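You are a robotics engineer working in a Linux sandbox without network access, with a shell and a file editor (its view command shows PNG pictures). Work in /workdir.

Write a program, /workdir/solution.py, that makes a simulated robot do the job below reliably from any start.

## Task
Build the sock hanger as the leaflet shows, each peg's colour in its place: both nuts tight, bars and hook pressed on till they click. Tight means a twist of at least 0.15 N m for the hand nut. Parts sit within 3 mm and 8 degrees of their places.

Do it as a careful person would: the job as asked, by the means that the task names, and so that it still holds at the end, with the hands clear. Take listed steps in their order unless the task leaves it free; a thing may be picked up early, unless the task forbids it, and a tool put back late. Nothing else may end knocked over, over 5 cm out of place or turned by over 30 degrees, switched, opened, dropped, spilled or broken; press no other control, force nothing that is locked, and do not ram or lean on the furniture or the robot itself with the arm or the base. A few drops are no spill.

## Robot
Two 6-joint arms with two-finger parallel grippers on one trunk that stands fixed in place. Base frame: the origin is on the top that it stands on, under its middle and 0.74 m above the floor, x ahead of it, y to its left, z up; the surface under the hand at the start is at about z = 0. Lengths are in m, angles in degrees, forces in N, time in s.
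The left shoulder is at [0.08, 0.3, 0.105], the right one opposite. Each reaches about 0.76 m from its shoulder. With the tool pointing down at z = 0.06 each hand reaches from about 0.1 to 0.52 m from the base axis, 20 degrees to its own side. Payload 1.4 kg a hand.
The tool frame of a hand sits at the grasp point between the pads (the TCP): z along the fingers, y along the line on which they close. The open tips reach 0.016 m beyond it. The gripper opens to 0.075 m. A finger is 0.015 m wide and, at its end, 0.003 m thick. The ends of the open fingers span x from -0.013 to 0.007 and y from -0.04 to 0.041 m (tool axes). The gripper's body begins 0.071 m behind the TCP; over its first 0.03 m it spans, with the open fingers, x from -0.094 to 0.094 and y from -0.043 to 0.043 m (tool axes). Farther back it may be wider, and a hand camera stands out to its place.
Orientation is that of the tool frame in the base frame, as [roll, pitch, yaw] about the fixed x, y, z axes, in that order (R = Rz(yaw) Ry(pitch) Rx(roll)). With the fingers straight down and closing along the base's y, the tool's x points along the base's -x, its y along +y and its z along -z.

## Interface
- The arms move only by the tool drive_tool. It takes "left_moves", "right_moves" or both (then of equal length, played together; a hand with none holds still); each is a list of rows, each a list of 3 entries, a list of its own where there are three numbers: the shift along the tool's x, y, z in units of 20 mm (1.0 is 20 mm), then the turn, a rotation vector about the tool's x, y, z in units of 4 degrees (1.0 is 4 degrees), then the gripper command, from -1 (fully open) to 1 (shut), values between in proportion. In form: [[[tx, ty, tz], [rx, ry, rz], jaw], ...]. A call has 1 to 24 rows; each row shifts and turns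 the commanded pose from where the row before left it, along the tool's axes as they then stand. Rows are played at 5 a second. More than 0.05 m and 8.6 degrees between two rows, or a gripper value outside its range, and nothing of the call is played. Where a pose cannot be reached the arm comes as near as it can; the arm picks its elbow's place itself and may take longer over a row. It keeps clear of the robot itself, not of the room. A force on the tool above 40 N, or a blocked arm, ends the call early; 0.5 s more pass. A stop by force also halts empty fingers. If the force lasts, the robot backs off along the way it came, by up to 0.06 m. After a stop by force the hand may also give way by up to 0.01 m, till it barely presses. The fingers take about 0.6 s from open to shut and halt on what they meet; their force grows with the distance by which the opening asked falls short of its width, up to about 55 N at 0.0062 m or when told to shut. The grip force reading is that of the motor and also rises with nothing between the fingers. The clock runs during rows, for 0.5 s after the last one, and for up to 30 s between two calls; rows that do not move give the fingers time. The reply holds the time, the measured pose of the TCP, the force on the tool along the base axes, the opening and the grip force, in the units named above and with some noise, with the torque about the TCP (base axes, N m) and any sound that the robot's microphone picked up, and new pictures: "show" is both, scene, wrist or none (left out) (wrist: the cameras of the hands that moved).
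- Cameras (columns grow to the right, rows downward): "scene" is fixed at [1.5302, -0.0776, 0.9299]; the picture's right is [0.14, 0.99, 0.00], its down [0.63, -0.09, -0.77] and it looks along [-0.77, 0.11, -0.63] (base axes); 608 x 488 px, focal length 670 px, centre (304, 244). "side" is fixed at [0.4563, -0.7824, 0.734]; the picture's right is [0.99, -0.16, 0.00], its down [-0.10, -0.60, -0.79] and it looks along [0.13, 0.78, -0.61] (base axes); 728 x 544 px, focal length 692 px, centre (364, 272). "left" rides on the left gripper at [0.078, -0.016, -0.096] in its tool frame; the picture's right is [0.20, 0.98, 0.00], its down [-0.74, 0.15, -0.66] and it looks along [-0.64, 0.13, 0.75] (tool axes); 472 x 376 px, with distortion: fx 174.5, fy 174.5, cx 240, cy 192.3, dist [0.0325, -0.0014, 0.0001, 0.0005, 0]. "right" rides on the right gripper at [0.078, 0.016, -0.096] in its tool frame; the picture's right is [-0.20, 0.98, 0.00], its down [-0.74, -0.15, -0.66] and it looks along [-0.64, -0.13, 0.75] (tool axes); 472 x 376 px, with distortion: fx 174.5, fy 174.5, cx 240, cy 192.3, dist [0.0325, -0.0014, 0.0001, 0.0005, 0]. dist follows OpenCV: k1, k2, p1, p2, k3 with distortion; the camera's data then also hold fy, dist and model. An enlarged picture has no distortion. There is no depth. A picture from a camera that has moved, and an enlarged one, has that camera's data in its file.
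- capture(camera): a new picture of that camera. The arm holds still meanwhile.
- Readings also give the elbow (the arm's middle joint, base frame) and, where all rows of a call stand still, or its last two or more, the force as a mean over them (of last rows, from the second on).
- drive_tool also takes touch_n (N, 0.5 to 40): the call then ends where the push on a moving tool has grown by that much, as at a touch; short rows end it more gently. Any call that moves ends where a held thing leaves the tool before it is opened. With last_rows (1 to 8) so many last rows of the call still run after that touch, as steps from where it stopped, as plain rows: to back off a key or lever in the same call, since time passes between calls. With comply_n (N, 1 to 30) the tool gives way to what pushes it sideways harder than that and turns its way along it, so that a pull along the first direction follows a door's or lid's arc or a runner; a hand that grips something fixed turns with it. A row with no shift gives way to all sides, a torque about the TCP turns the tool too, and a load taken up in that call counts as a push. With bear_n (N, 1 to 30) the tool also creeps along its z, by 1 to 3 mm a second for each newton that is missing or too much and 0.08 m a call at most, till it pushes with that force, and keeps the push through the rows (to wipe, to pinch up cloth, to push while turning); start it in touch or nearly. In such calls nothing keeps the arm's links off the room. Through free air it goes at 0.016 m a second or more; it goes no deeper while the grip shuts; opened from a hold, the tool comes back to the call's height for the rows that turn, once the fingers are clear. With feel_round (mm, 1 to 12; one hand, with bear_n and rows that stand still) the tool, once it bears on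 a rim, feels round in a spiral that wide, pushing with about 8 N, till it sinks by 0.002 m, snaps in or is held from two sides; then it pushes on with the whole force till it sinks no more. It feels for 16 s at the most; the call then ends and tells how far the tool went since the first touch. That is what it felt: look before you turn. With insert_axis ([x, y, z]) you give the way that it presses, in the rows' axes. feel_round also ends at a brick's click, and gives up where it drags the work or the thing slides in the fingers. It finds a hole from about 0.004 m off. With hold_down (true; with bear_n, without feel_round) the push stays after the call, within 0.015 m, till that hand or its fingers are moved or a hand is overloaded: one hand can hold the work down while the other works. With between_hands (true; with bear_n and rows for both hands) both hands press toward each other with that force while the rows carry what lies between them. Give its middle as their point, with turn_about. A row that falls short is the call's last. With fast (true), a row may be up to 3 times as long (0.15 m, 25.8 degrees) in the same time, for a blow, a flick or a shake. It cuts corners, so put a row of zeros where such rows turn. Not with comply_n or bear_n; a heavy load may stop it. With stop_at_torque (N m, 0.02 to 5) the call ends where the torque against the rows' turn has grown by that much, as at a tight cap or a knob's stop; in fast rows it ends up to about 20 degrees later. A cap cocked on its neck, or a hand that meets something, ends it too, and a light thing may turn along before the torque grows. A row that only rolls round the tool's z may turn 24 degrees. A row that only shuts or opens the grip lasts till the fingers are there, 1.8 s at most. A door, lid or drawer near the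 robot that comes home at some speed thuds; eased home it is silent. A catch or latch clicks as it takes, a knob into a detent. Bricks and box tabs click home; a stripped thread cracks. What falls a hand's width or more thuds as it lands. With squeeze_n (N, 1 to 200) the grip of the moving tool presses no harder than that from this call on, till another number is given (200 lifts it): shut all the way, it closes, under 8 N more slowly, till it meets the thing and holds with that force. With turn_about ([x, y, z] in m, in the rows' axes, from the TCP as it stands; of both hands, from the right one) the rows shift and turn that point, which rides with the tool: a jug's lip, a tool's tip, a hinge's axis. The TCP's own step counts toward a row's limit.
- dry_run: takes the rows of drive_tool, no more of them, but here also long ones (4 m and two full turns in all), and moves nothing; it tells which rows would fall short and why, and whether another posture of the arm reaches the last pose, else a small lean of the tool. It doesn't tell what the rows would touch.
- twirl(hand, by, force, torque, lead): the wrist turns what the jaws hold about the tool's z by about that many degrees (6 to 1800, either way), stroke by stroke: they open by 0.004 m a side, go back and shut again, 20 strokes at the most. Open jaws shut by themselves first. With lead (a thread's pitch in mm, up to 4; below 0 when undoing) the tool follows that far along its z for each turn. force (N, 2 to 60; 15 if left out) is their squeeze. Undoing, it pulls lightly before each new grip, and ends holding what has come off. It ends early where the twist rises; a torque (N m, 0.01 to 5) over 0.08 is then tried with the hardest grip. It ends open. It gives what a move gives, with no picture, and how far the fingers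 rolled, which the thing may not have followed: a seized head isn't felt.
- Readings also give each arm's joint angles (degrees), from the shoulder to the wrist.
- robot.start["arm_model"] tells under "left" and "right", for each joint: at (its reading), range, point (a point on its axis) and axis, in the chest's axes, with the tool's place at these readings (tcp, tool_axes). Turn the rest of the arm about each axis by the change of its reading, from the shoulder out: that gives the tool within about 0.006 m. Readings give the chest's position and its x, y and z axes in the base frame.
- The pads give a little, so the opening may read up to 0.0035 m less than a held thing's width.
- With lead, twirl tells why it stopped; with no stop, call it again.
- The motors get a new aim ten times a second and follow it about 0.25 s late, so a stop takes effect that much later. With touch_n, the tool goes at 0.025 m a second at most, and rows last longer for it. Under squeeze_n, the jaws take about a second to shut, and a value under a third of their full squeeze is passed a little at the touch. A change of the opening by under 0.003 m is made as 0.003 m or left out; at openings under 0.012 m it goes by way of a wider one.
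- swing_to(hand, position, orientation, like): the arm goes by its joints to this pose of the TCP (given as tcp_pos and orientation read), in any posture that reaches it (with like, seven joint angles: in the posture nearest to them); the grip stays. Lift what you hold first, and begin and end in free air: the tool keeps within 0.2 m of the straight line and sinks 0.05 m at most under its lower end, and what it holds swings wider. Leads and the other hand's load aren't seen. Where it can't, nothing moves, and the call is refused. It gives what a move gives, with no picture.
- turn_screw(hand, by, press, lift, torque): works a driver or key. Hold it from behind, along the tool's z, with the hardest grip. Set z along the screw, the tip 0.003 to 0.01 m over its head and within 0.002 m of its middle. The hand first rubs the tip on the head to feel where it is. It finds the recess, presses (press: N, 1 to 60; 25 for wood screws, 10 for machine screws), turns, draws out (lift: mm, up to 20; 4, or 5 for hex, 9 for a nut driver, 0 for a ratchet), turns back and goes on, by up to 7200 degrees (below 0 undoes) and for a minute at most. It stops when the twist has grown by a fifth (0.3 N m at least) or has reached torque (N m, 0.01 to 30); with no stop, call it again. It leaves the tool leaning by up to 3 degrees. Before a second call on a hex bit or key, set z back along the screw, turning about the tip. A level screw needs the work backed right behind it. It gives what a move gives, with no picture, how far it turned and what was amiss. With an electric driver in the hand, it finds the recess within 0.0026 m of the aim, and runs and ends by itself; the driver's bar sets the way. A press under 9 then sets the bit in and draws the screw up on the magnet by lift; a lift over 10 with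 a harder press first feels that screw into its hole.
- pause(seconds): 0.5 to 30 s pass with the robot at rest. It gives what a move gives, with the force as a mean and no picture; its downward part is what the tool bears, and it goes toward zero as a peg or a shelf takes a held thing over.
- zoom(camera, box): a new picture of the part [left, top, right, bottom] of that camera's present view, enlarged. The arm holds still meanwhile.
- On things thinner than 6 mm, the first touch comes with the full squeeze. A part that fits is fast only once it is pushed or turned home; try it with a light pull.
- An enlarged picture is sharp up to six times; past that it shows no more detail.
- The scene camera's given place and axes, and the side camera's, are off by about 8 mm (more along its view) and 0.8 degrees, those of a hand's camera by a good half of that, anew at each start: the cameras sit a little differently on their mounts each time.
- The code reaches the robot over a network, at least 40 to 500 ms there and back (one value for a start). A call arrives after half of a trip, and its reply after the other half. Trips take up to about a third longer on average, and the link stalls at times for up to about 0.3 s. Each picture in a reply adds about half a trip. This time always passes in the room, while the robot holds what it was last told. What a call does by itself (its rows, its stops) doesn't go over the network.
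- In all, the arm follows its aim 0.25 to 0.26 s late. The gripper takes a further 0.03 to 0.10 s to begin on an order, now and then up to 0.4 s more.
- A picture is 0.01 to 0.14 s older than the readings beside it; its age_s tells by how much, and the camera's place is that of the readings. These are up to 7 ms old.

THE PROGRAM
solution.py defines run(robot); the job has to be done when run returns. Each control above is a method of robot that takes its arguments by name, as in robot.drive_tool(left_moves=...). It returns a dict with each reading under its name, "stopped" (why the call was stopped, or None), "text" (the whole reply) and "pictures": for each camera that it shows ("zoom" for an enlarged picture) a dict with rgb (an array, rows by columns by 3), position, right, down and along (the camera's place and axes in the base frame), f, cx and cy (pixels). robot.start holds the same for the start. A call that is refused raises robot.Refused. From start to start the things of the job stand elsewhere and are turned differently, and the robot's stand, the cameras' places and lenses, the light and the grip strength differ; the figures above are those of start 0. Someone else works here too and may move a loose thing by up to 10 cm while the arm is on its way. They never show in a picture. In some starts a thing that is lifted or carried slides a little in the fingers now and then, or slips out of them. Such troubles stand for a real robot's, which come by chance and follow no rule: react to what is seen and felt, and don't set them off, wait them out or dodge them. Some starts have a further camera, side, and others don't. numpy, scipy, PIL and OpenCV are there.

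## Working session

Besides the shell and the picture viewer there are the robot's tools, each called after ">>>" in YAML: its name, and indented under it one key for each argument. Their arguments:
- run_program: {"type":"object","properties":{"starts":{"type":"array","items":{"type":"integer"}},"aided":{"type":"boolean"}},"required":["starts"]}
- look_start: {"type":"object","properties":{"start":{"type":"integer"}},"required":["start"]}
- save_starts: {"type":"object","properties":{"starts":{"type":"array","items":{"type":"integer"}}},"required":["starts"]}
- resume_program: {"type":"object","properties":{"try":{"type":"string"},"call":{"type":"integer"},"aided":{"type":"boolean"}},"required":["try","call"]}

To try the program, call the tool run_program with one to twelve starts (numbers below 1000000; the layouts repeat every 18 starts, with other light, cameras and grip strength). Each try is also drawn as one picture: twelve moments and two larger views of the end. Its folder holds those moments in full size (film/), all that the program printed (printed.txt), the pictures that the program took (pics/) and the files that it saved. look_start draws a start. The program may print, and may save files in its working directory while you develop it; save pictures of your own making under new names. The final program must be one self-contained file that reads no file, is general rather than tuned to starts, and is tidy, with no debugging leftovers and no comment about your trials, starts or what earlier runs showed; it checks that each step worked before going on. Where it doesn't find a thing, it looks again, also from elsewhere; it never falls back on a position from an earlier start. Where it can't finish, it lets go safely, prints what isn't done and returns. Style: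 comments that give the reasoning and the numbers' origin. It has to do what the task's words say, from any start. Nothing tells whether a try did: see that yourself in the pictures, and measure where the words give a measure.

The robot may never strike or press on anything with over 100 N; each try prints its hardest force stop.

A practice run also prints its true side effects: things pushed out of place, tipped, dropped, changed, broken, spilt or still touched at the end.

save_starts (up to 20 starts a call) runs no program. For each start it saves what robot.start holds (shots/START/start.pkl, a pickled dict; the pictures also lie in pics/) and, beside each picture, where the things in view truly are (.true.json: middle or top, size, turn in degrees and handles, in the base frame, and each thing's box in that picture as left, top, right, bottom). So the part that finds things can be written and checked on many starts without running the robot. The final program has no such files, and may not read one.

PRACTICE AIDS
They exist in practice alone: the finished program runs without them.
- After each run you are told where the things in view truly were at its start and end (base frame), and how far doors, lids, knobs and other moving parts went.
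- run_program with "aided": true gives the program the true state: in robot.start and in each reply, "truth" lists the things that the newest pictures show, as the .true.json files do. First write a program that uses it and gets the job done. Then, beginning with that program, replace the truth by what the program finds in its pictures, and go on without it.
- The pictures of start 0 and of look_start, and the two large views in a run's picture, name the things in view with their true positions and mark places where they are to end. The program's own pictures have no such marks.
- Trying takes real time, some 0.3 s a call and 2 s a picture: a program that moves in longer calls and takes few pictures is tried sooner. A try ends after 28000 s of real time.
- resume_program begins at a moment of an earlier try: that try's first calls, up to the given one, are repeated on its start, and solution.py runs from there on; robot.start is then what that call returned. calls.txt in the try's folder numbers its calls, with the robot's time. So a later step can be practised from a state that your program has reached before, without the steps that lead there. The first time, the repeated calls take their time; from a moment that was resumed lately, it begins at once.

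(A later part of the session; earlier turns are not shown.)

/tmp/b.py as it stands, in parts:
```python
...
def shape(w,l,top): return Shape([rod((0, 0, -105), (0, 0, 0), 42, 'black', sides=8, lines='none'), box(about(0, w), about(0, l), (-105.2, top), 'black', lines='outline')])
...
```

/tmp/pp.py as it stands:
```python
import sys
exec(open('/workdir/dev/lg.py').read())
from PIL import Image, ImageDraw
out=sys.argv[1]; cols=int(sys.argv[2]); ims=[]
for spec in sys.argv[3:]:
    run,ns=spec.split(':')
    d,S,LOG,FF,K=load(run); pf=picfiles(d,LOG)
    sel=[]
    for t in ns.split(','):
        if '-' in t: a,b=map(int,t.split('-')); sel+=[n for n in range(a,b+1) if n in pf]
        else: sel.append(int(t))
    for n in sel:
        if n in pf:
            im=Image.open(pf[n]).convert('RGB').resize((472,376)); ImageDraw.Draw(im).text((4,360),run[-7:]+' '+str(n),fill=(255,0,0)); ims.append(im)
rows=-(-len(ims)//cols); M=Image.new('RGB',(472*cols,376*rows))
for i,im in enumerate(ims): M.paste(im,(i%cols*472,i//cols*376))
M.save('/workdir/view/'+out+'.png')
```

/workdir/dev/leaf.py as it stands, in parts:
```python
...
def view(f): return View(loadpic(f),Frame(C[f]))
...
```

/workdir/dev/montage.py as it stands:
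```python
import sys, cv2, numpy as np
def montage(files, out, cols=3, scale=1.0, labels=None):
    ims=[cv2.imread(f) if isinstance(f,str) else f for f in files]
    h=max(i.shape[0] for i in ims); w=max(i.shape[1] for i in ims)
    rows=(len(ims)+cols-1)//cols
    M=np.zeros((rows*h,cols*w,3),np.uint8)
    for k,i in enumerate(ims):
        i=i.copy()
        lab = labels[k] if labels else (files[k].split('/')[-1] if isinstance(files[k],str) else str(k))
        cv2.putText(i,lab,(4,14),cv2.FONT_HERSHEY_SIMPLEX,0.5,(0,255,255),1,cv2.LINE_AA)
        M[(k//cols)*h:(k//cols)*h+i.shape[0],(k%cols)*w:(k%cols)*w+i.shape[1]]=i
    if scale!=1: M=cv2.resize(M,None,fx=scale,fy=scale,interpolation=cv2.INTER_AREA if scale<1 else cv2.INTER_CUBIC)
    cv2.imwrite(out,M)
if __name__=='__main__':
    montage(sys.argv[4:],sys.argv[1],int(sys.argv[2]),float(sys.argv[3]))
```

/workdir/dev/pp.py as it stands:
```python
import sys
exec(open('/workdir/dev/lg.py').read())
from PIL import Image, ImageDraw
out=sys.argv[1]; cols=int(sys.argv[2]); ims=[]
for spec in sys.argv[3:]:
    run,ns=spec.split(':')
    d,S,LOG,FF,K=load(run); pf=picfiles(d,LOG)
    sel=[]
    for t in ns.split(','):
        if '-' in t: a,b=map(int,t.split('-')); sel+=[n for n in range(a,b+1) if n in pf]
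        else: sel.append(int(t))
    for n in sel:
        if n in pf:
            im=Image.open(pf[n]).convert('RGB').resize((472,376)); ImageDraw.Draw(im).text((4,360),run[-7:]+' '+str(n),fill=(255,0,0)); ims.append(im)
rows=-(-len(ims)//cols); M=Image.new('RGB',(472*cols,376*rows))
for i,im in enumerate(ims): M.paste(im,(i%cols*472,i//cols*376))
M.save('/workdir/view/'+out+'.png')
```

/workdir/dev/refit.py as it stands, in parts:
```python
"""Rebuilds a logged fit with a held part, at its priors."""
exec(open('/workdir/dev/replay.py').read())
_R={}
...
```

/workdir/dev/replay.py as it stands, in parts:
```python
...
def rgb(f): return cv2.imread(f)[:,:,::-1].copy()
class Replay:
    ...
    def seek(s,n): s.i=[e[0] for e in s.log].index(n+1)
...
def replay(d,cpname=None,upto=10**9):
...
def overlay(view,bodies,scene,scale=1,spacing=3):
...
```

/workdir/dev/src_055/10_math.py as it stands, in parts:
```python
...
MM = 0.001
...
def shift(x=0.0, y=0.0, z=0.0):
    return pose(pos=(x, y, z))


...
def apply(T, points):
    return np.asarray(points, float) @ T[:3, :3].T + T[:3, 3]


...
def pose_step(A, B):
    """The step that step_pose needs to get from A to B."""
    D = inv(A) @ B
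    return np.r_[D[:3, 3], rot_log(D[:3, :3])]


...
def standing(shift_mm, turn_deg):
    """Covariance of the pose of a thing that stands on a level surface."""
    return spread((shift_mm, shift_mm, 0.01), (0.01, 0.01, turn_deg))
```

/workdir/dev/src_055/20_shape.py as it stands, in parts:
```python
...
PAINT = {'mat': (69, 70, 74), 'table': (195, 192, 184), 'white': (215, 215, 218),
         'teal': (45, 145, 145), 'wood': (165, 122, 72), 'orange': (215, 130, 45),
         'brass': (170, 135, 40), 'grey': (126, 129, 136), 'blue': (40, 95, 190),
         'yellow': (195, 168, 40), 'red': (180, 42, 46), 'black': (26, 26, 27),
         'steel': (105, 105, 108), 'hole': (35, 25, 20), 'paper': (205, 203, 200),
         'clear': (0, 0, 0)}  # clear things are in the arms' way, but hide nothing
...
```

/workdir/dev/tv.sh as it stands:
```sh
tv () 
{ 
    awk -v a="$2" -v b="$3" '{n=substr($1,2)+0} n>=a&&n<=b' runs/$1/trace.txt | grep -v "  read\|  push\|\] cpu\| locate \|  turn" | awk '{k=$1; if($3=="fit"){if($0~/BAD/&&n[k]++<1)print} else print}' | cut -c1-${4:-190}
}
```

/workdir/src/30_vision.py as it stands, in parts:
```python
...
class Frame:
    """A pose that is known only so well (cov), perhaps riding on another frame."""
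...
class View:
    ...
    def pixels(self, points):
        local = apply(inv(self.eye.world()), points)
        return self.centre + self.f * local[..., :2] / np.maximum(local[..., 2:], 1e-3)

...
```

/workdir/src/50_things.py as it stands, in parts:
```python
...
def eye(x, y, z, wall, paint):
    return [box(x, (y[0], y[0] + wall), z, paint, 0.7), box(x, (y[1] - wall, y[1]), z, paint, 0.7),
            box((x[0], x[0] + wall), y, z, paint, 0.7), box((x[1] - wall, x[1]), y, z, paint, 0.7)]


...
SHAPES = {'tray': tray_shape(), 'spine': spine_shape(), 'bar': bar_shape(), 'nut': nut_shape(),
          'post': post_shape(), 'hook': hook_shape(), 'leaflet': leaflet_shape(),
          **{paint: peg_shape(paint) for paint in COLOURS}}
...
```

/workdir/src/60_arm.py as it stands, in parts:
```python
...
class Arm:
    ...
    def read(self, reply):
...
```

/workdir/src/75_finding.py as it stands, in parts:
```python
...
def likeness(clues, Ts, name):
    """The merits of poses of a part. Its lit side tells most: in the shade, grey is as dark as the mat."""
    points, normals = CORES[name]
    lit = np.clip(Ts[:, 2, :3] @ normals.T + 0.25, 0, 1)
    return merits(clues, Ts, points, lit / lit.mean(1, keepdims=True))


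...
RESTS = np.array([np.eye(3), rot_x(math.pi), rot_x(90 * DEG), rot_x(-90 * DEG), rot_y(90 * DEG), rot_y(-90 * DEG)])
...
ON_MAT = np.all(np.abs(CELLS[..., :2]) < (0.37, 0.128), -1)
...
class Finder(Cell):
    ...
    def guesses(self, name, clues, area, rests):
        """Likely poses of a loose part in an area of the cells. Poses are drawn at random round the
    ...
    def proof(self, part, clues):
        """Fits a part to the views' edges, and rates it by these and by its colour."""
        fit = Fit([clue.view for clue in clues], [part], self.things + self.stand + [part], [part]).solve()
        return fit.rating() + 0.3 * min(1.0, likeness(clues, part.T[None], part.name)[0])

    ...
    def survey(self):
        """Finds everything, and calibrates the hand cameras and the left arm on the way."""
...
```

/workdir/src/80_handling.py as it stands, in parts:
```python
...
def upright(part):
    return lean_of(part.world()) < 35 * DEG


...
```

```bash
cd /workdir && python3 dev/pp.py m95 3 056_start10:20-30 && sed -n 118,175p runs/056_start10/trace.txt | cut -c1-150; cat dev/replay.py; cat dev/lg.py
```

```text
[30 31s] locate nut 1.04 [-30.46  99.99   8.    -0.     0.   -51.94]
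[30 31s] fit 98 0.35/52 BAD[0.2, 0.29, 0.42, 0.4, 1.0, 0.0] nut:2.6,12.5(0.35/52) cpu0.1
[30 31s] fit 99 0.54/48 nut:2.7,18.8(0.54/48) cpu0.0
[30 31s] fit 100 0.37/46 BAD[0.3, 0.46, 0.38, 0.29, 1.0, 0.0] nut:2.1,12.1(0.37/46) cpu0.1
[30 31s] fit 101 0.49/49 nut:1.6,19.5(0.49/49) cpu0.0
[30 31s] fit 102 0.49/49 nut:1.6,19.5(0.49/49) cpu0.0
[30 31s] fit 103 0.53/17 BAD[0.43, 0.0, 0.86, 0.0, 0.0, 0.0] nut:6.4,0.7(0.53/17) cpu0.0
[30 31s] fit 104 0.32/56 BAD[0.37, 0.0, 0.56, 0.0, 0.05, 0.0] nut:0.7,2.7(0.32/56) cpu0.0
[30 31s] fit 105 0.60/10 nut:4.6,0.4(0.60/10) cpu0.0
[30 31s] fit 106 0.91/22 nut:2.9,8.5(0.91/22) cpu0.0
[30 31s] fit 107 0.65/17 nut:7.0,0.4(0.65/17) cpu0.0
[30 31s] fit 108 0.15/40 BAD[0.11, 0.2, 0.11, 0.17, 0.0, 0.0] nut:1.2,13.9(0.15/40) cpu0.1
[30 31s] fit 109 0.43/67 nut:1.2,7.8(0.43/67) cpu0.1
[30 31s] fit 110 0.43/67 nut:1.2,7.8(0.43/67) cpu0.1
[30 31s] fit 111 0.29/58 BAD[0.31, 0.4, 0.23, 0.24, 0.0, 0.0] nut:6.8,25.1(0.29/58) cpu0.1
[30 31s] fit 112 0.26/92 BAD[0.26, 0.26, 0.24, 0.26, 0.5, 0.0] nut:0.8,5.1(0.26/92) cpu0.1
[30 31s] fit 113 0.48/97 nut:0.3,18.1(0.48/97) cpu0.1
[30 31s] fit 114 0.54/76 BAD[0.29, 0.53, 0.59, 0.67, 1.0, 0.0] nut:2.3,6.4(0.54/76) cpu0.1
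[30 31s] fit 115 0.57/49 nut:3.7,3.7(0.57/49) cpu0.1
[30 31s] fit 116 0.61/62 nut:1.1,4.8(0.61/62) cpu0.1
[30 31s] fit 117 0.49/41 nut:5.3,5.1(0.49/41) cpu0.0
[30 31s] fit 118 0.37/19 nut:1.6,5.3(0.37/19) cpu0.0
[30 31s] fit 119 0.40/20 nut:1.7,0.5(0.40/20) cpu0.0
[30 31s] fit 120 0.53/17 nut:2.9,2.6(0.53/17) cpu0.0
[30 31s] fit 121 0.53/17 nut:2.9,2.6(0.53/17) cpu0.0
[30 31s] locate nut 0.85 [ 31.83  88.52  19.05 -93.45  49.72  93.45]
[30 31s] fit 122 0.91/99 hook:1.0,5.4(0.91/99) cpu0.0
[30 31s] fit 123 0.91/99 hook:1.1,5.4(0.91/99) cpu0.0
[30 31s] fit 124 0.90/100 hook:0.7,2.2(0.90/100) cpu0.0
[30 31s] fit 125 0.91/99 hook:0.8,2.8(0.91/99) cpu0.0
[30 31s] fit 126 0.91/100 hook:0.3,1.1(0.91/100) cpu0.0
[30 31s] fit 127 0.77/82 hook:1.3,10.1(0.77/82) cpu0.0
[30 31s] fit 128 0.78/81 hook:2.5,2.0(0.78/81) cpu0.0
[30 31s] fit 129 0.78/82 hook:0.8,8.9(0.78/82) cpu0.0
[30 31s] fit 130 0.78/80 hook:3.1,8.5(0.78/80) cpu0.0
[30 31s] fit 131 0.78/81 hook:1.5,13.3(0.78/81) cpu0.0
[30 31s] locate hook 1.21 [-335.22  -85.11    7.99   -0.      0.      0.53]
[30 31s] fit 132 0.92/106 post:1.9,3.7(0.92/106) cpu0.0
[30 31s] fit 133 0.93/103 post:1.8,3.8(0.93/103) cpu0.0
[30 31s] fit 134 0.92/104 post:1.8,3.0(0.92/104) cpu0.0
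[30 31s] fit 135 0.92/105 post:2.2,3.0(0.92/105) cpu0.0
[30 31s] fit 136 0.11/103 BAD[0.08, 0.0, 0.13, 0.0, 0.11, 0.0] post:1.9,3.7(0.11/103) cpu0.0
[30 31s] fit 137 0.93/97 post:2.6,3.9(0.93/97) cpu0.0
[30 31s] fit 138 0.93/95 post:2.8,3.0(0.93/95) cpu0.0
[30 31s] fit 139 0.93/95 post:2.0,1.9(0.93/95) cpu0.0
[30 31s] fit 140 0.17/88 BAD[0.07, 0.0, 0.09, 0.0, 0.36, 0.0] post:6.2,2.7(0.17/88) cpu0.0
[30 31s] fit 141 0.17/88 BAD[0.07, 0.0, 0.09, 0.0, 0.36, 0.0] post:6.2,2.7(0.17/88) cpu0.0
[30 31s] locate post 1.18 [-335.48   55.45    8.      0.      0.     89.9 ]
[30 31s] checkpoint ready
[30 31s] cpu 30
[31 31s] colours ('blue', 'yellow', 'red') [1.07 1.95 2.74] [6.98 6.79 2.74]
[31 31s] checkpoint read
[31 31s] cpu 0
[31 31s] plan leaflet 1.5 84 [('left', [-74.0, -167.0, -0.0], (66, 10), 51), ('left', [-723.0, 200.0, 0.0], (66, 71), 91)]
[35 59s] fit 142 0.92/1577 left:4.3,0.6 cam:1.7,0.1 cam:2.7,0.1 leaflet:1.4,0.1(0.98/440) cpu0.3
[35 59s] leaflet [ -69.88 -163.56   -0.      0.     -0.     -4.81]
[40 65s] fit 143 0.93/1444 left:0.6,0.1 cam:0.6,0.0 cam:2.5,0.0 leaflet:3.6,0.5(0.97/380) cpu0.3
[40 65s] leaflet [ -64.99 -163.4    33.48   -0.09   -0.83   -4.39]
"""Replays a logged run offline: calls get the logged replies, whatever their arguments."""
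import sys,os,glob,json,pickle
os.chdir('/workdir')
exec(compile(''.join(open(f).read() for f in sorted(glob.glob('src/*.py'))+['dev/hooks.py']),'/tmp/all.py','exec'))
open('/tmp/all.py','w').write(''.join(open(f).read() for f in sorted(glob.glob('src/*.py'))+['dev/hooks.py']))
sys.path.insert(0,'/workdir/dev')
from montage import montage
class End(BaseException): pass
NOSIDE=['046']
def rgb(f): return cv2.imread(f)[:,:,::-1].copy()
class Replay:
    class Refused(Exception): pass
    def __init__(s,d,upto=10**9):
        s.d=d=d if '/' in d else 'runs/'+d; S,s.log,s.fits=pickle.load(open(d+'/log.pkl','rb')); s.i=0; s.upto=upto
        S['pictures']={os.path.basename(f)[4:-4]:dict(json.load(open(f[:-4]+'.json')),rgb=rgb(f)) for f in glob.glob(d+'/pics/000_*.png')}
        if os.path.basename(d)[:3] in NOSIDE: S['pictures'].pop('side',None)
        s.start=S
        fs=sorted(glob.glob(d+'/pics/*_zoom.png'),key=lambda f:int(os.path.basename(f).split('_')[0])); ns=[e[0] for e in s.log if e[1]=='zoom']
        s.files=dict(zip(ns,fs[len(fs)-len(ns):]))
    def seek(s,n): s.i=[e[0] for e in s.log].index(n+1)
    def __getattr__(s,name):
        if name.startswith('__'): raise AttributeError(name)
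        def g(**kw):
            if s.i>=len(s.log) or s.log[s.i][0]>s.upto: raise End('end of log')
            n,nm,k,r,note=s.log[s.i]
            if nm!=name or k.get('camera')!=kw.get('camera'): raise End(f'diverged at {n}: logged {nm} {k.get("camera")}, asked {name} {kw.get("camera")}')
            s.i+=1; r=dict(r)
            if nm=='zoom': r['pictures']={'zoom':dict(r['pictures']['zoom'],rgb=rgb(s.files[n]))}
            return r
        return g
def replay(d,cpname=None,upto=10**9):
    global CHECKPOINT
    LINES.clear(); LOG.clear(); FITS.clear()
    r=Replay(d,upto); rb=Spy(r)
    if cpname:
        CHECKPOINT=base64.b64encode(open(cpname if '/' in cpname else f'{r.d}/cp_{cpname}.pkl','rb').read()); c=restore(rb)
        if rb.n<r.log[-1][0]: r.seek(rb.n)
    else: c=Job(rb); rb.cell=c
    return c
def checkpoint(c,name): pass
def overlay(view,bodies,scene,scale=1,spacing=3):
    im=cv2.resize(view.rgb[:,:,::-1].copy(),None,fx=scale,fy=scale,interpolation=cv2.INTER_CUBIC)
    scene=[b for b in scene if view.shows(b)]
    for b in bodies:
        if not view.shows(b): continue
        o=Outline(view,b,scene,spacing/scale)
        for (u,v),pl in zip(o.start,o.plain):
            im[min(int((v+.5)*scale),im.shape[0]-1),min(int((u+.5)*scale),im.shape[1]-1)]=(0,255,0) if pl else (255,0,255)
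    return im
def put(a,q,w=None):
    q=a.joints(q) if np.ndim(q)==2 else q
    a.q=a.reading_for(q); a.q=a.reading_for(q); a.place()
    if w is not None:
        a.width=w
        for f,s in zip(a.fingers,(-1,1)): f.T=shift(y=s*w/2)
exec(open('/workdir/dev/sim.py').read())
def load(run):
    d=sorted(glob.glob(f'/workdir/runs/{run}*'),key=len)[0] if '/' not in run else run
    S,LOG,FITS=pickle.load(open(d+'/log.pkl','rb'))
    K={h:Kinematics(S['arm_model'][h],S['chest position']) for h in ('left','right')}
    return d,S,LOG,FITS,K
def rd(r,h): return pose(Rotation.from_euler('xyz',r[h+'_orientation'],degrees=True).as_matrix(),r[h+'_tcp_pos'])
def picfiles(d,LOG):
    """call number -> zoom file"""
    fs=sorted(glob.glob(d+'/pics/*_zoom.png'),key=lambda f:int(os.path.basename(f).split('_')[0])); ns=[e[0] for e in LOG if e[1]=='zoom']
    return dict(zip(ns,fs[len(fs)-len(ns):]))
ALL=dict(SHAPES,trunk=TRUNK_SHAPE,foot=FOOT_SHAPE)
def fitscene(F):
    out=[];nf=nl=0
    for name,T,shown,free in F['bodies']:
        if name=='finger': sh=FINGER_SHAPES[(-1,1)[nf%2]]; nf+=1
        elif name=='link': sh=LINK_SHAPES[nl%3]; nl+=1
        elif name=='palm': sh=palm_shape(pose(pos=(.078,0,-.096)))
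        else: sh=ALL[name]
        b=Frame(T,None,None,sh,name); b.shown=shown; out.append(b)
    return out
def fitviews(d,LOG,F):
    pf=picfiles(d,LOG); return [View(loadpic(pf[call]),Frame(E)) for call,pic,E in F['views'] if call in pf]
def showfit(d,LOG,F,scale=1,only=None):
    S=fitscene(F); return [overlay(v,[b for b in S if (b.shown if only is None else b.name in only)],S,scale,5) for v in fitviews(d,LOG,F)]
def moves(LOG,K,h,lo=0,hi=1e9):
    prev=None
    for n,name,kw,r,note in LOG:
        if name=='zoom' or h+'_tcp_pos' not in r: continue
        T=rd(r,h); q=K[h].joints(T)
        if lo<=n<=hi and (kw.get('hand')==h or h+'_moves' in kw):
            s=f"{n} {name[:5]} q{q/DEG} kit{(inv(KIT)@T)[:3,3]*1e3}"
            if name=='swing_to':
                a=K[h].from_reading(kw['like']); s+=f" aim-prev{(a-prev)/DEG if prev is not None else ''} aim-q{(a-q)/DEG}"
            print(s,r[h+'_wrist_force'])
        prev=q
```

View /workdir/view/m95.png

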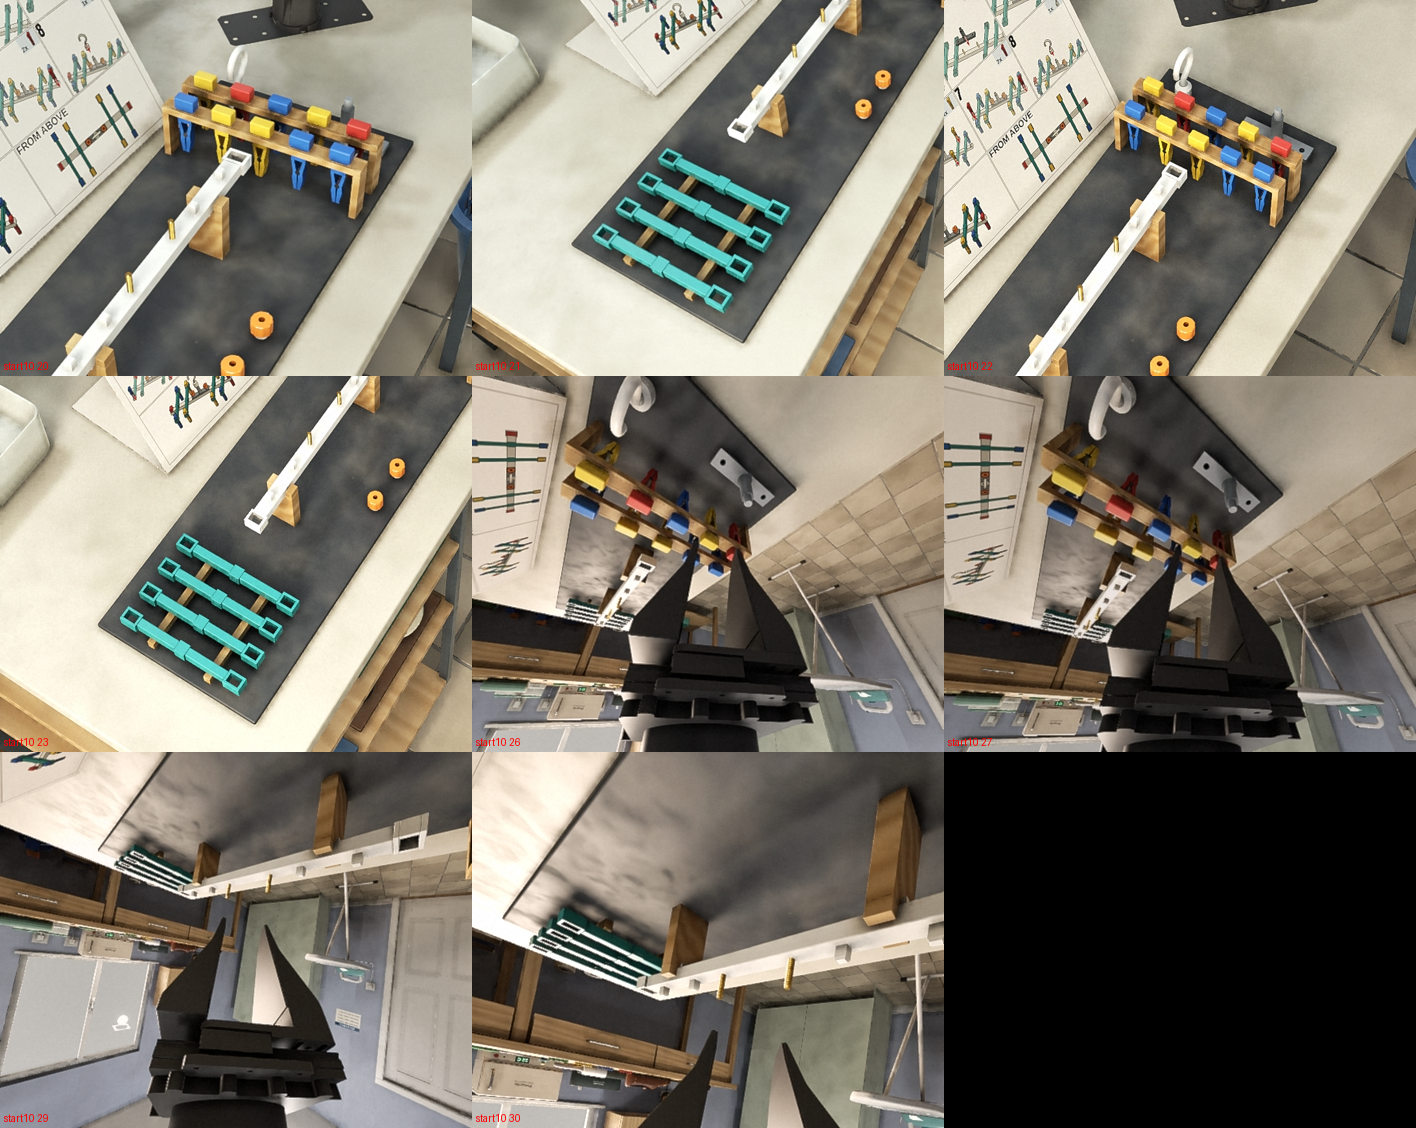

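```bash
cd /workdir && export OMP_NUM_THREADS=1 OPENBLAS_NUM_THREADS=1; cat > /tmp/n1.py <<'E'
exec(open('/workdir/dev/replay.py').read())
c=replay('056_start10')
keep={}
_l=Finder.likeliest
class Stop(BaseException): pass
def lk(self,name,clues,**k):
    if name=='nut':
        keep['clues']=clues; raise Stop
    return _l(self,name,clues,**k)
Finder.likeliest=lk
try: c.survey()
except Stop: pass
clues=keep['clues']
for clue in clues: clue.seek('orange')
part=Frame(np.eye(4),standing(1,5),None,SHAPES['nut'],'nut')
ims=[]
for x in (-30,30):
    part.T=c.tray.T@shift(x*MM,.1,.008)
    print('like',likeness(clues,part.T[None],'nut'),[round(float(likeness([k],part.T[None],'nut')[0]),2) for k in clues])
    print('proof',c.proof(part,clues),pose_step(c.tray.T,part.T)*MMD)
    for k in clues[:4]:
        p=k.view.pixels(apply(part.T,(0,0,.011))).astype(int)
        im=overlay(k.view,[part],c.things+[part],4,3)
        im=cv2.copyMakeBorder(im,200,200,200,200,0)[4*p[1]+100:4*p[1]+300,4*p[0]+100:4*p[0]+300]
        r=cv2.resize(((k.rating+1)*127).astype(np.uint8),None,fx=12,fy=12,interpolation=0)
        r=cv2.copyMakeBorder(r,200,200,200,200,0)[4*p[1]+100:4*p[1]+300,4*p[0]+100:4*p[0]+300]
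        ims.append(np.vstack([im,np.dstack([r]*3)]))
        print(k.view.rgb[min(p[1],k.view.rgb.shape[0]-1),p[0]], PAINT['orange'])
cv2.imwrite('view/m96.png',np.hstack(ims))
around=ON_MAT
Ts=c.guesses('nut',clues,around,RESTS[:1]); L=likeness(clues,Ts,'nut')
for i in np.argsort(-L): print(round(L[i],2),pose_step(c.tray.T,Ts[i])*MMD)
E
python3 /tmp/n1.py 2>&1 | grep -v "^\[[0-9]* [0-9]*s\]" | tail -50
```

```text
like [3.86] [0.96, 1.0, 0.95, 0.96, 0.0, 0.0]
proof 0.8555555555555556 [-29.8   99.92   8.     0.    -0.     3.59]
[249 183  84] (215, 130, 45)
[249 185  85] (215, 130, 45)
[255 197  84] (215, 130, 45)
[254 192  78] (215, 130, 45)
like [3.65] [0.92, 1.0, 0.79, 0.94, 0.0, 0.0]
proof 0.7782608695652173 [ 29.44 100.94   8.    -0.    -0.     4.71]
[255 191  83] (215, 130, 45)
[254 197  87] (215, 130, 45)
[251 198  84] (215, 130, 45)
[255 201  89] (215, 130, 45)
3.98 [ -28.27  102.25    8.     -0.     -0.   -166.29]
3.96 [-27.28 101.5    8.    -0.     0.   -48.38]
3.96 [-30.7  100.91   8.     0.     0.    65.94]
3.96 [-30.94 100.92   8.     0.     0.    68.07]
3.96 [-27.81 100.09   8.    -0.     0.   -50.29]
3.86 [ 27.08  99.61   8.    -0.     0.   -76.38]
3.8 [ 27.85  99.33   8.     0.     0.   122.3 ]
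3.8 [ 27.85  99.33   8.     0.     0.   122.3 ]
3.75 [  30.49  102.15    8.     -0.     -0.   -163.91]
3.75 [  30.41  101.91    8.     -0.     -0.   -158.12]
0.33 [-267.92  105.48    8.     -0.      0.     25.09]
0.26 [-244.63  -73.69   68.99    0.      0.    179.18]
0.24 [-266.43  105.66    8.     -0.      0.     21.84]
0.24 [-266.43  105.66    8.     -0.      0.     21.84]
0.22 [-268.37  106.36    8.     -0.      0.    -81.14]
0.22 [-268.37  106.36    8.     -0.      0.    -81.14]
0.2 [-240.74   -4.26    8.      0.      0.    155.34]
0.16 [-244.73  -71.57   68.99   -0.     -0.   -177.57]
0.15 [-223.79  -63.71   90.99   -0.      0.     24.74]
0.1 [-241.96   -0.06    8.      0.      0.     53.17]
0.09 [-240.9    -4.31    8.     -0.     -0.   -152.23]
0.09 [-241.48   -6.12    8.     -0.      0.     46.69]
0.06 [-244.47   -9.09    8.     -0.      0.    -98.18]
0.06 [-228.82  -70.27   83.99   -0.      0.   -107.97]
0.04 [-235.57  -69.51   83.99   -0.      0.    -80.92]
```

View /workdir/view/m96.png

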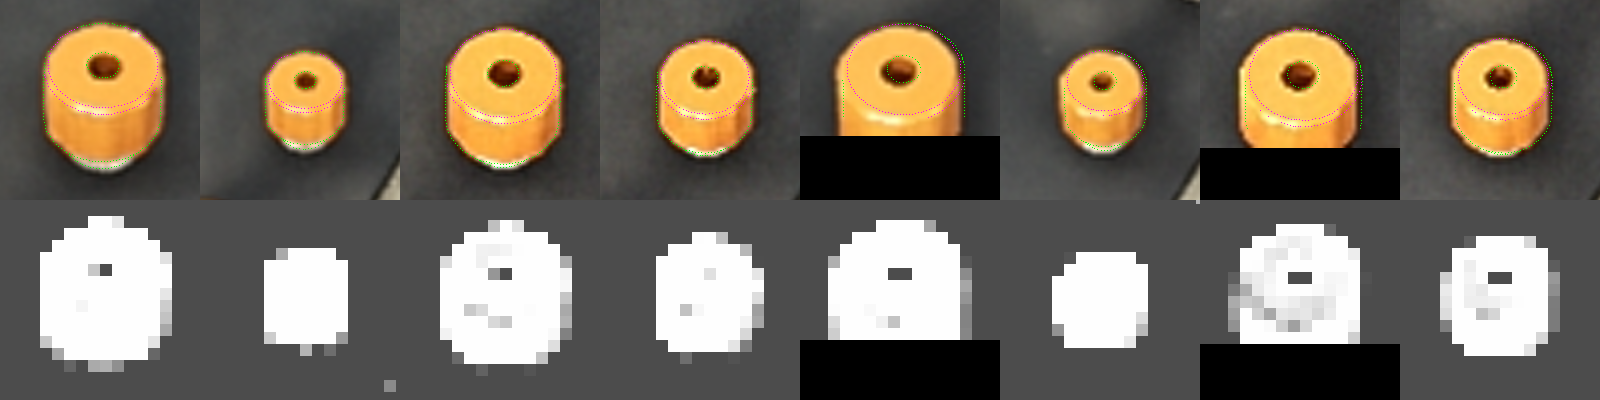

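```bash
cd /workdir
source dev/tv.sh; for a in "056_start0 205 232" "056_start7 120 145" "056_start16 122 140"; do echo "== $a"; tv $a 230; done; python3 dev/pp.py m97 4 056_start0:217-224 056_start7:133-140 056_start16:131-138
```

```text
== 056_start0 205 232
[206 336s]   grip [0.51 0.31 2.94]
[209 340s] PIVOT 70 55 [ 60. -60.   8.] 90
[214 348s] fit 355 0.60/1257 BAD[0.37, 0.56, 0.74] left:3.2,0.5 cam:0.8,0.0 cam:3.3,0.1 bar:2.0,2.3(0.71/449) cpu0.2
[217 348s] fit 366 0.60/1263 BAD[0.4, 0.56, 0.74] left:3.3,0.5 cam:1.1,0.0 cam:3.4,0.1 bar:2.0,2.2(0.73/448) cpu0.3
[221 354s] fit 367 0.61/1265 BAD[0.39, 0.57, 0.74] x5 left:3.2,0.5 cam:0.9,0.0 cam:3.5,0.1 bar:2.0,2.2(0.73/451) cpu1.2
[223 354s] tray [ 1.58 -0.67 -0.01  0.    0.03 -0.04]
[223 354s] fit 369 0.59/1271 BAD[0.35, 0.56, 0.72] x5 left:3.6,0.4 cam:2.2,0.0 cam:2.7,0.1 bar:2.2,1.8(0.70/449) cpu1.1
[224 354s] fit 370 0.60/1360 BAD[0.42, 0.54, 0.76, 0.44] x5 left:6.6,0.9 cam:4.0,0.0 cam:1.5,0.1 bar:2.5,2.9(0.70/502) cpu1.8
[224 354s] TROUBLE the bar is not seen in the hand
[224 354s] TROUBLE2 there is no place to leave the bar
[230 371s] tray [ 0.04 -0.08 -0.01  0.    0.03  0.  ]
[232 371s] strays []
== 056_start7 120 145
[122 195s]   grip [ 0.79 -0.12 -0.38]
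[125 200s] PIVOT 70 90 [  21. -237.   -0.] 118
[130 208s] fit 229 0.79/651 BAD[0.39, 0.91, 0.96] right:2.0,0.4 cam:0.3,0.0 cam:2.2,0.0 bar:1.9,3.9(0.78/496) cpu0.2
[133 208s] fit 240 0.79/651 BAD[0.4, 0.9, 0.96] right:1.9,0.3 cam:0.3,0.0 cam:2.3,0.0 bar:1.6,3.7(0.78/495) cpu0.3
[137 213s] fit 241 0.81/652 BAD[0.42, 0.93, 0.97] x5 right:1.4,0.4 cam:0.7,0.0 cam:1.6,0.0 bar:1.3,3.5(0.79/496) cpu1.1
[139 213s] tray [-0.1   0.07 -0.    0.   -0.02  0.01]
[139 213s] fit 243 0.81/650 BAD[0.42, 0.92, 0.97] x5 right:1.8,0.4 cam:0.4,0.0 cam:2.1,0.0 bar:1.6,3.6(0.79/494) cpu1.0
[140 213s] fit 244 0.75/789 BAD[0.38, 0.93, 0.97, 0.53] x5 right:5.1,0.7 cam:0.4,0.0 cam:2.6,0.0 bar:2.3,3.7(0.75/554) cpu1.4
[140 213s] TROUBLE the bar is not seen in the hand
[140 213s] TROUBLE2 there is no place to leave the bar
== 056_start16 122 140
[127 196s]   grip [1.09 1.11 0.32]
[130 201s] PIVOT 70 90 [  25. -238.    0.] -171
[135 209s] fit 183 0.36/136 BAD[0.36] x3 right:0.2,0.0 cam:0.3,0.0 cam:0.1,0.0 bar:0.3,0.5(0.36/136) cpu0.1
[138 209s] fit 194 0.38/137 BAD[0.38] x3 right:0.2,0.0 cam:0.2,0.0 cam:0.1,0.0 bar:0.3,0.7(0.38/137) cpu0.1
[138 209s] TROUBLE the bar is not seen in the hand
[138 209s] TROUBLE2 there is no place to leave the bar
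```

View /workdir/view/m97.png

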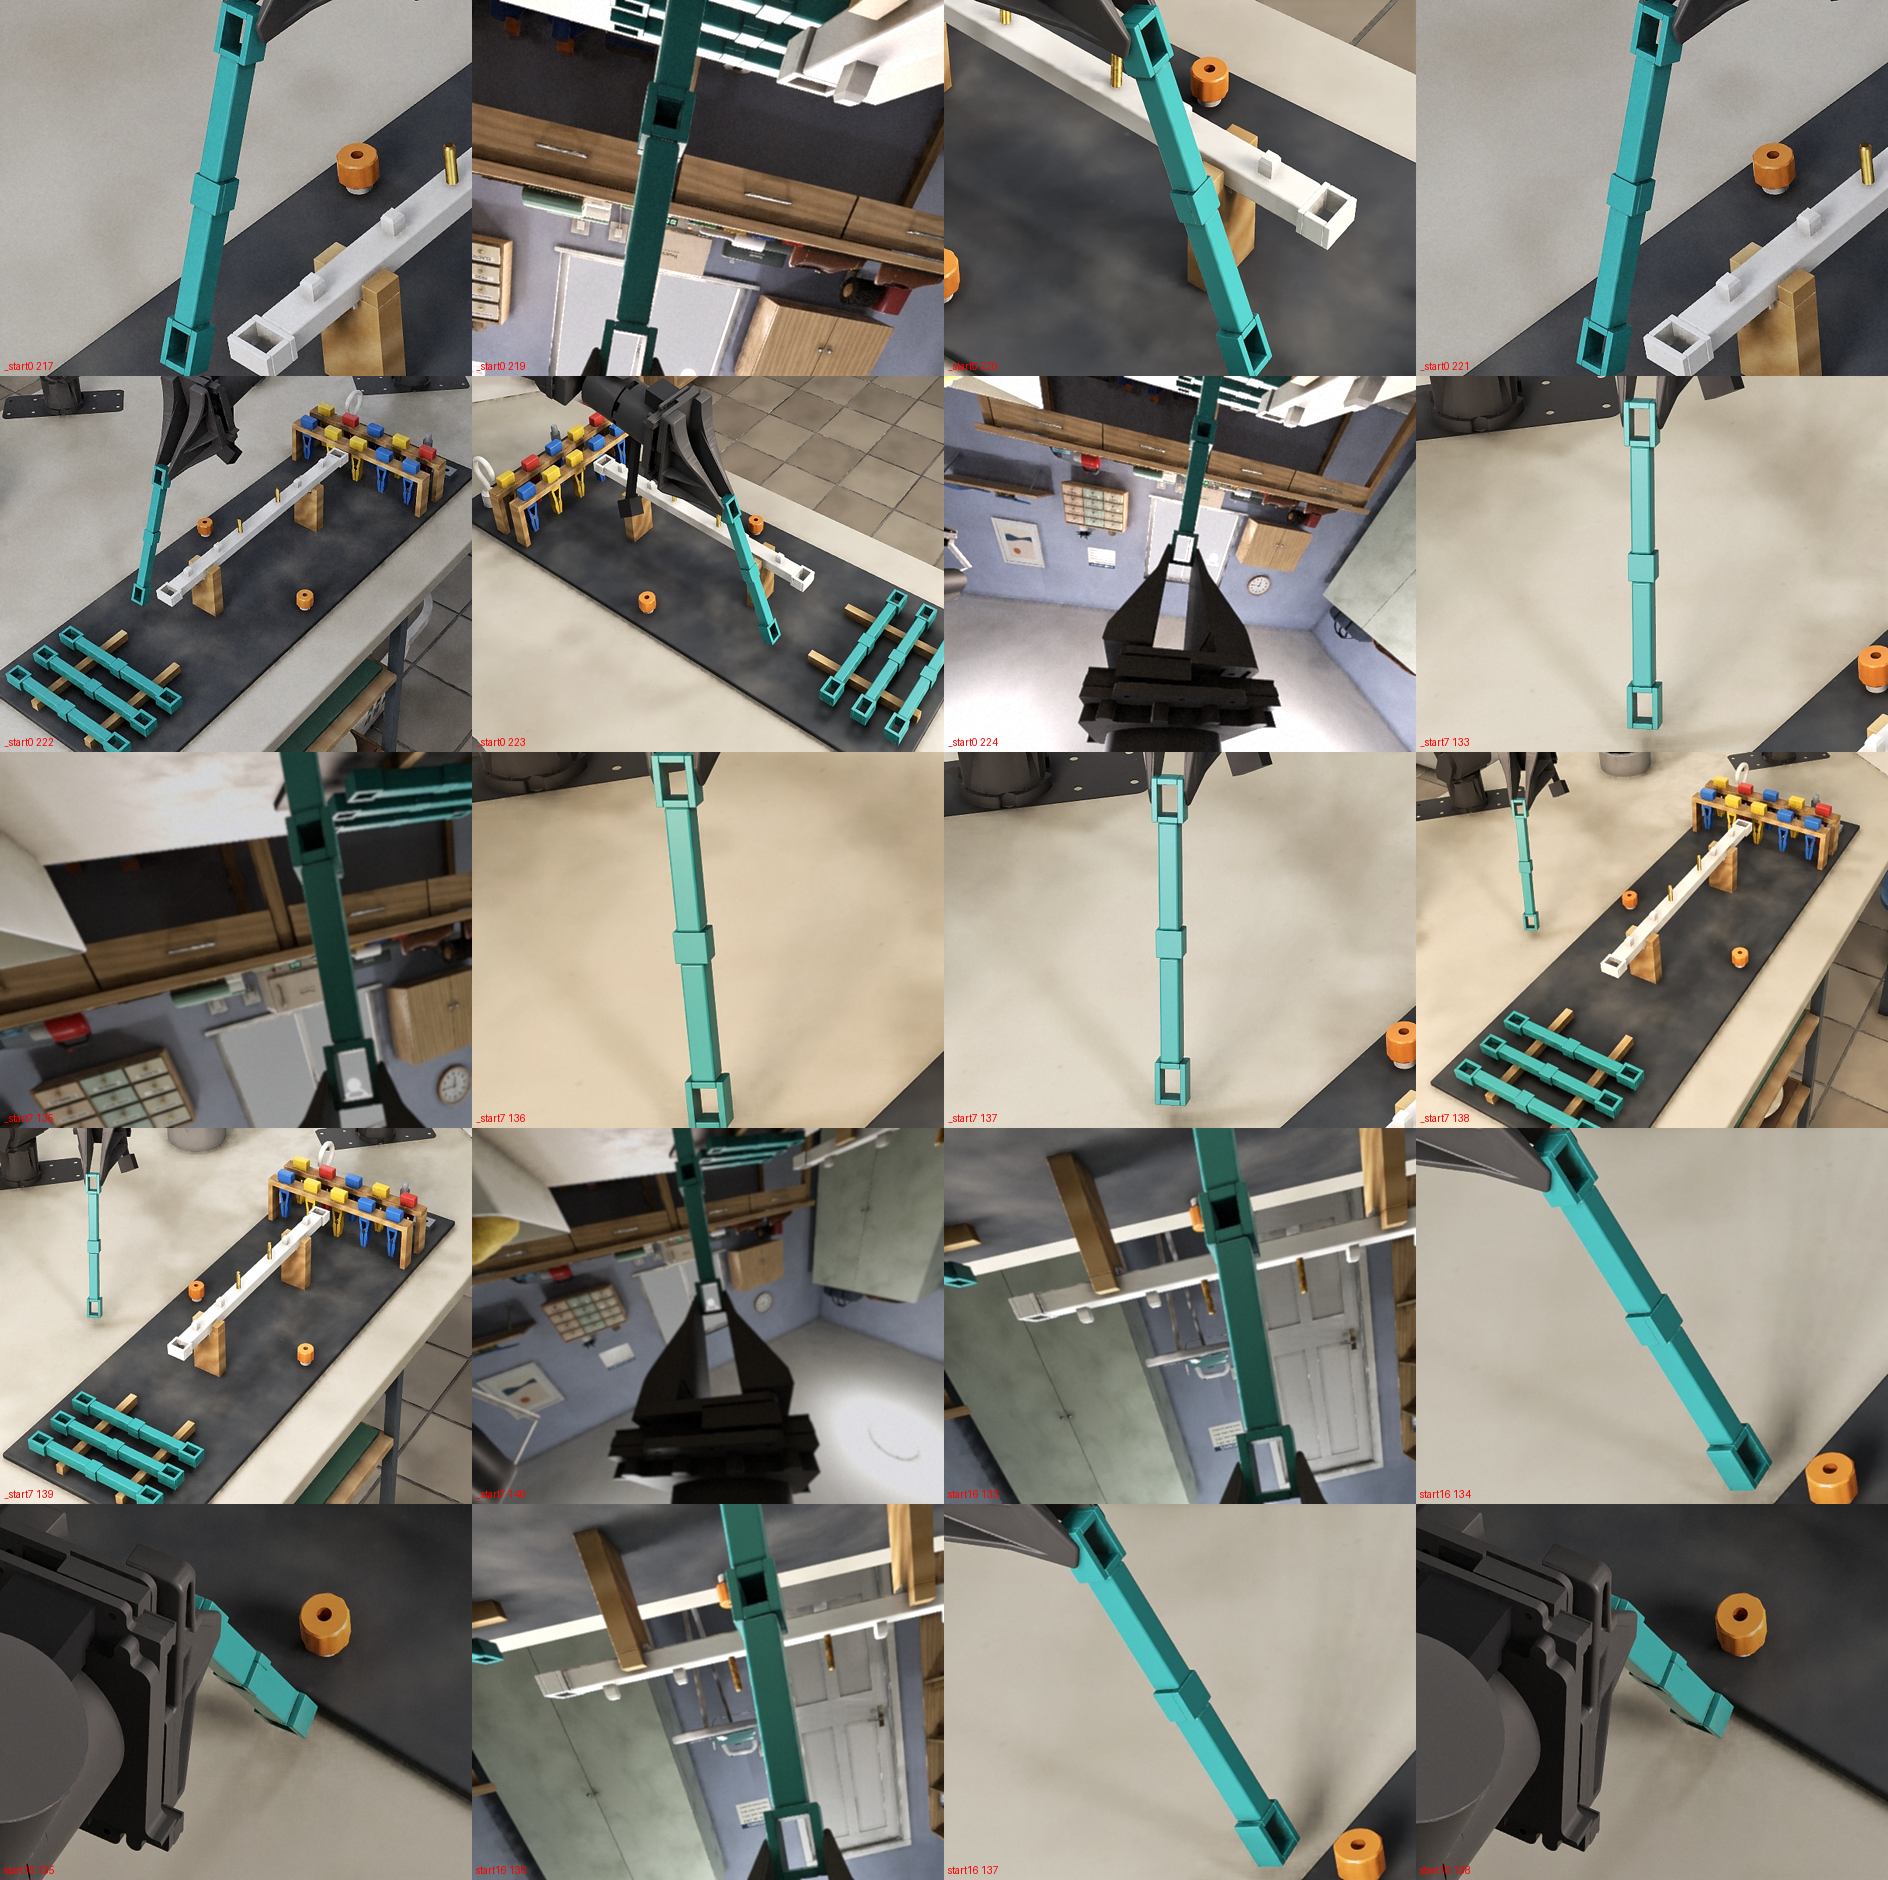

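```bash
cd /workdir && source dev/tv.sh; tv 056_start6 455 585 260 | grep -v "strays\|tray \[" | head -50; echo; tv 056_start9 200 2000 200 | tail -12; echo;  tv 056_start1 300 2000 200 | tail -8; cat dev/flip.py | head -60
```

```text
[456 693s]   grip [ 0.18 -0.61 -0.46]
[459 697s] DROP bar 28 [375.  -4.  35.]
[459 697s] TROUBLE the bar was let fall
[467 700s] fit 785 0.00/14 BAD[0.0, 0.0] bar:0.0,0.0(0.00/14) cpu0.0
[472 710s] fit 815 0.00/14 BAD[0.0, 0.0, 0.0] bar:0.0,0.0(0.00/14) cpu0.0
[474 710s] roll [14.47 -0.21 14.42 -5.86]
[474 710s] FOUND [399.  -7.  13.] lean 90 yaw -23
[474 710s] plan bar 23.9 582 [('right', [399.0, -7.0, 13.0], (54, 67), 44), ('right', [88.0, -243.0, 18.0], (54, 7), 116), ('right', [88.0, -243.0, 18.0], (51, 7), 116), ('right', [135.0, -0.0, 91.0], (90, 125), 59)]
[481 726s]   grip [ 0.37 -0.31  0.05]
[494 742s] bar [-6.17  2.   -3.39 -2.05 -5.22 -3.31] spine [ 0.28  0.21  0.22  0.46  0.1  -0.14]
[506 754s] fit 874 0.90/517 BAD[1.0, 1.0, 0.38, 0.86, 0.98] bar:1.7,0.2(0.90/517) cpu0.1
[506 754s] roll [14.52 -2.26 18.2  -7.73]
[506 754s] FOUND [  88. -233.    9.] lean 85 yaw -85
[506 754s] plan bar 12.9 338 [('right', [88.0, -233.0, 9.0], (36, -2), 113), ('right', [135.0, 0.0, 91.0], (90, 36), 126)]
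[516 778s]   grip [ 0.52 -0.9   1.24]
[519 783s] noroute [ 50.62  11.38 129.62  39.48  36.31 -89.57] {'own': 13.8}
[519 783s] noroute [ 21.92  26.84 140.01 -76.17  29.8   90.74] {'tray0': 29.6, 'spine2': 15.7, 'bar19': 9.7}
[519 783s] route cpu 17.4
[520 803s] noroute [ 63.21  14.02 126.97  48.69  34.76 -74.05] {'own': 10.2}
[520 803s] noroute [ 21.92  26.84 140.01 -76.17  29.8   90.74] {'tray0': 29.6, 'spine2': 15.7, 'bar19': 9.7}
[520 803s] route cpu 19.9
[521 825s] noroute [ 75.39  18.65 121.62  57.22  31.62 -60.05] {'own': 7.1}
[521 825s] noroute [ 21.92  26.84 140.01 -76.17  29.8   90.74] {'tray0': 29.6, 'spine2': 15.7, 'bar19': 9.7}
[521 825s] route cpu 23.8
[522 850s] noroute [ 86.1   24.8  113.62  64.6   28.08 -48.62] {'own': 5.1}
[522 850s] noroute [ 21.92  26.84 140.01 -76.17  29.8   90.74] {'tray0': 29.6, 'spine2': 15.7, 'bar19': 9.7}
[522 850s] route cpu 32.8
[522 850s] TROUBLE no free way for the right arm
[523 882s] TROUBLE2 there is no place to leave the bar
[538 899s] roll [19.55 -8.68 15.22 -2.86]
[538 899s] FOUND [  90. -233.   10.] lean 85 yaw -85
[538 899s] plan bar 10.9 324 [('right', [90.0, -233.0, 10.0], (36, -2), 113), ('right', [135.0, 0.0, 91.0], (90, 36), 126)]
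[544 914s]   grip [-0.08  0.18  1.27]
[547 918s] noroute [ 49.75  10.66 130.34  38.79  35.75 -90.91] {'own': 13.3}
[547 918s] noroute [ 22.11  26.86 140.06 -76.25  30.47  90.72] {'tray0': 29.7, 'spine2': 15.7, 'bar19': 10.1}
[547 918s] route cpu 16.7
[548 937s] noroute [ 62.37  12.89 127.46  48.61  34.38 -75.1 ] {'own': 12.2}
[548 937s] noroute [ 22.11  26.86 140.06 -76.25  30.47  90.72] {'tray0': 29.7, 'spine2': 15.7, 'bar19': 10.1}
[548 937s] route cpu 19.9
[549 959s] noroute [ 74.68  16.94 122.37  57.08  31.36 -60.75] {'own': 10.3}
[549 959s] noroute [ 22.11  26.86 140.06 -76.25  30.47  90.72] {'tray0': 29.7, 'spine2': 15.7, 'bar19': 10.1}
[549 959s] route cpu 21.9
[550 983s] noroute [ 85.62  22.67 114.46  64.77  27.79 -49.06] {'own': 10.0}
[550 983s] noroute [ 22.11  26.86 140.06 -76.25  30.47  90.72] {'tray0': 29.7, 'spine2': 15.7, 'bar19': 10.1}
[550 983s] route cpu 31.6
[550 983s] TROUBLE no free way for the right arm
[550 983s] TROUBLE2 there is no place to leave the bar
[565 1028s] roll [19.03 -8.76 14.75 -2.67]
[565 1028s] FOUND [  91. -233.   11.] lean 85 yaw -85
[565 1028s] plan bar 7.5 320 [('right', [91.0, -233.0, 11.0], (24, -6), 110), ('right', [135.0, 0.0, 91.0], (90, 24), 122)]


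[351 509s]   over [-3.82 -5.55  1.5 ] aside [-2.53 -2.8 ] roll -0.4 crook 84
[355 510s]   peck 7 seen [-0.55 -0.1  -5.69] [ 1.82 -0.25  0.11] base [ 0.06 -0.24  0.04 -0.27 -0.06 -0.18]
[359 513s]   peck 10 seen [-0.7  -0.49 -3.57] [ 2.09 -0.44  0.1 ] base [-0.18 -0.22  0.03 -0.25 -0.07 -0.21]
[363 515s]   peck 12 seen [-0.24  0.17 -8.5 ] [ 2.04 -0.49  0.11] base [-0.05 -0.24  0.17 -0.06 -0.07 -0.2 ]
[363 515s]   down [-0.92 -1.14 -1.66  0.19 -0.16 -0.17] [1.  0.3 2.8]
[367 519s] bar [-0.22  0.15  1.16 -0.08  1.47  0.01] spine [-0.   -0.05  0.28  0.06  0.02 -0.17]
[367 519s] FLIP
[367 519s] "solution.py", line 2956, in run
exec(open('/workdir/dev/sim.py').read())
LAST=[]
def say(*a): LAST[:]=a
def setup(n,done=1):
    c=cell(n); c.leaflet_home=c.leaflet.T.copy(); c.leaflet.T=PARK.copy()
    c.stand.insert(0, Frame(c.tray.T.copy(), shape=CORNERS_SHAPE, name='corners'))
    nuts=c.named('nut',c.tray); nuts[0].T=pose(pos=(.02,.1,.008)); nuts[1].T=pose(pos=(0,-.1,.008))
    bars=c.named('bar',c.tray); X=(-135,-80,80,135)
    for b,x in zip(bars[:done],X): b.parent=c.spine; b.T=shift(x*MM)
    return c,bars[done],stations(c.spine,places(X[done],0,0),TENON_HEIGHT,[3])
def tilt(T): return round(math.degrees(math.acos(-T[2,2]))),round(math.degrees(math.atan2(T[1,2],T[0,2])))
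if __name__=='__main__':
    rng=np.random.default_rng(int(sys.argv[1])); OLD=len(sys.argv)>3
    for k in range(int(sys.argv[2])):
        n=int(rng.integers(18)); done=int(rng.integers(4)); c,bar,ends=setup(n,done)
        if k==0:
            c,bar,ends=setup(6,1); bar.T=inv(KIT)@pose(rot_z(116*DEG)@rot_y(math.pi),(.25,-.071,.014))
        elif k%2: bar.T=pose(rot_z(rng.normal()*6*DEG)@rot_y(math.pi),(rng.uniform(.22,.225+.04*done),rng.normal()*.01,.034))
        else:
            sp=c.spots('bar',rot_y(math.pi)); bar.T=sp[rng.integers(len(sp))].goal.copy()
        t=time.process_time(); w=c.righting(bar,ends)
        print(n,done,(bar.T[:3,3]*1e3).round(),round(yaw_of(bar.T)/DEG),'%.1fs'%(time.process_time()-t),'NONE' if len(w)==1 else (type(w[4]).__name__,getattr(w[4],'pitch',''),getattr(w[4],'slope',''),LAST[2:]),flush=True)
```

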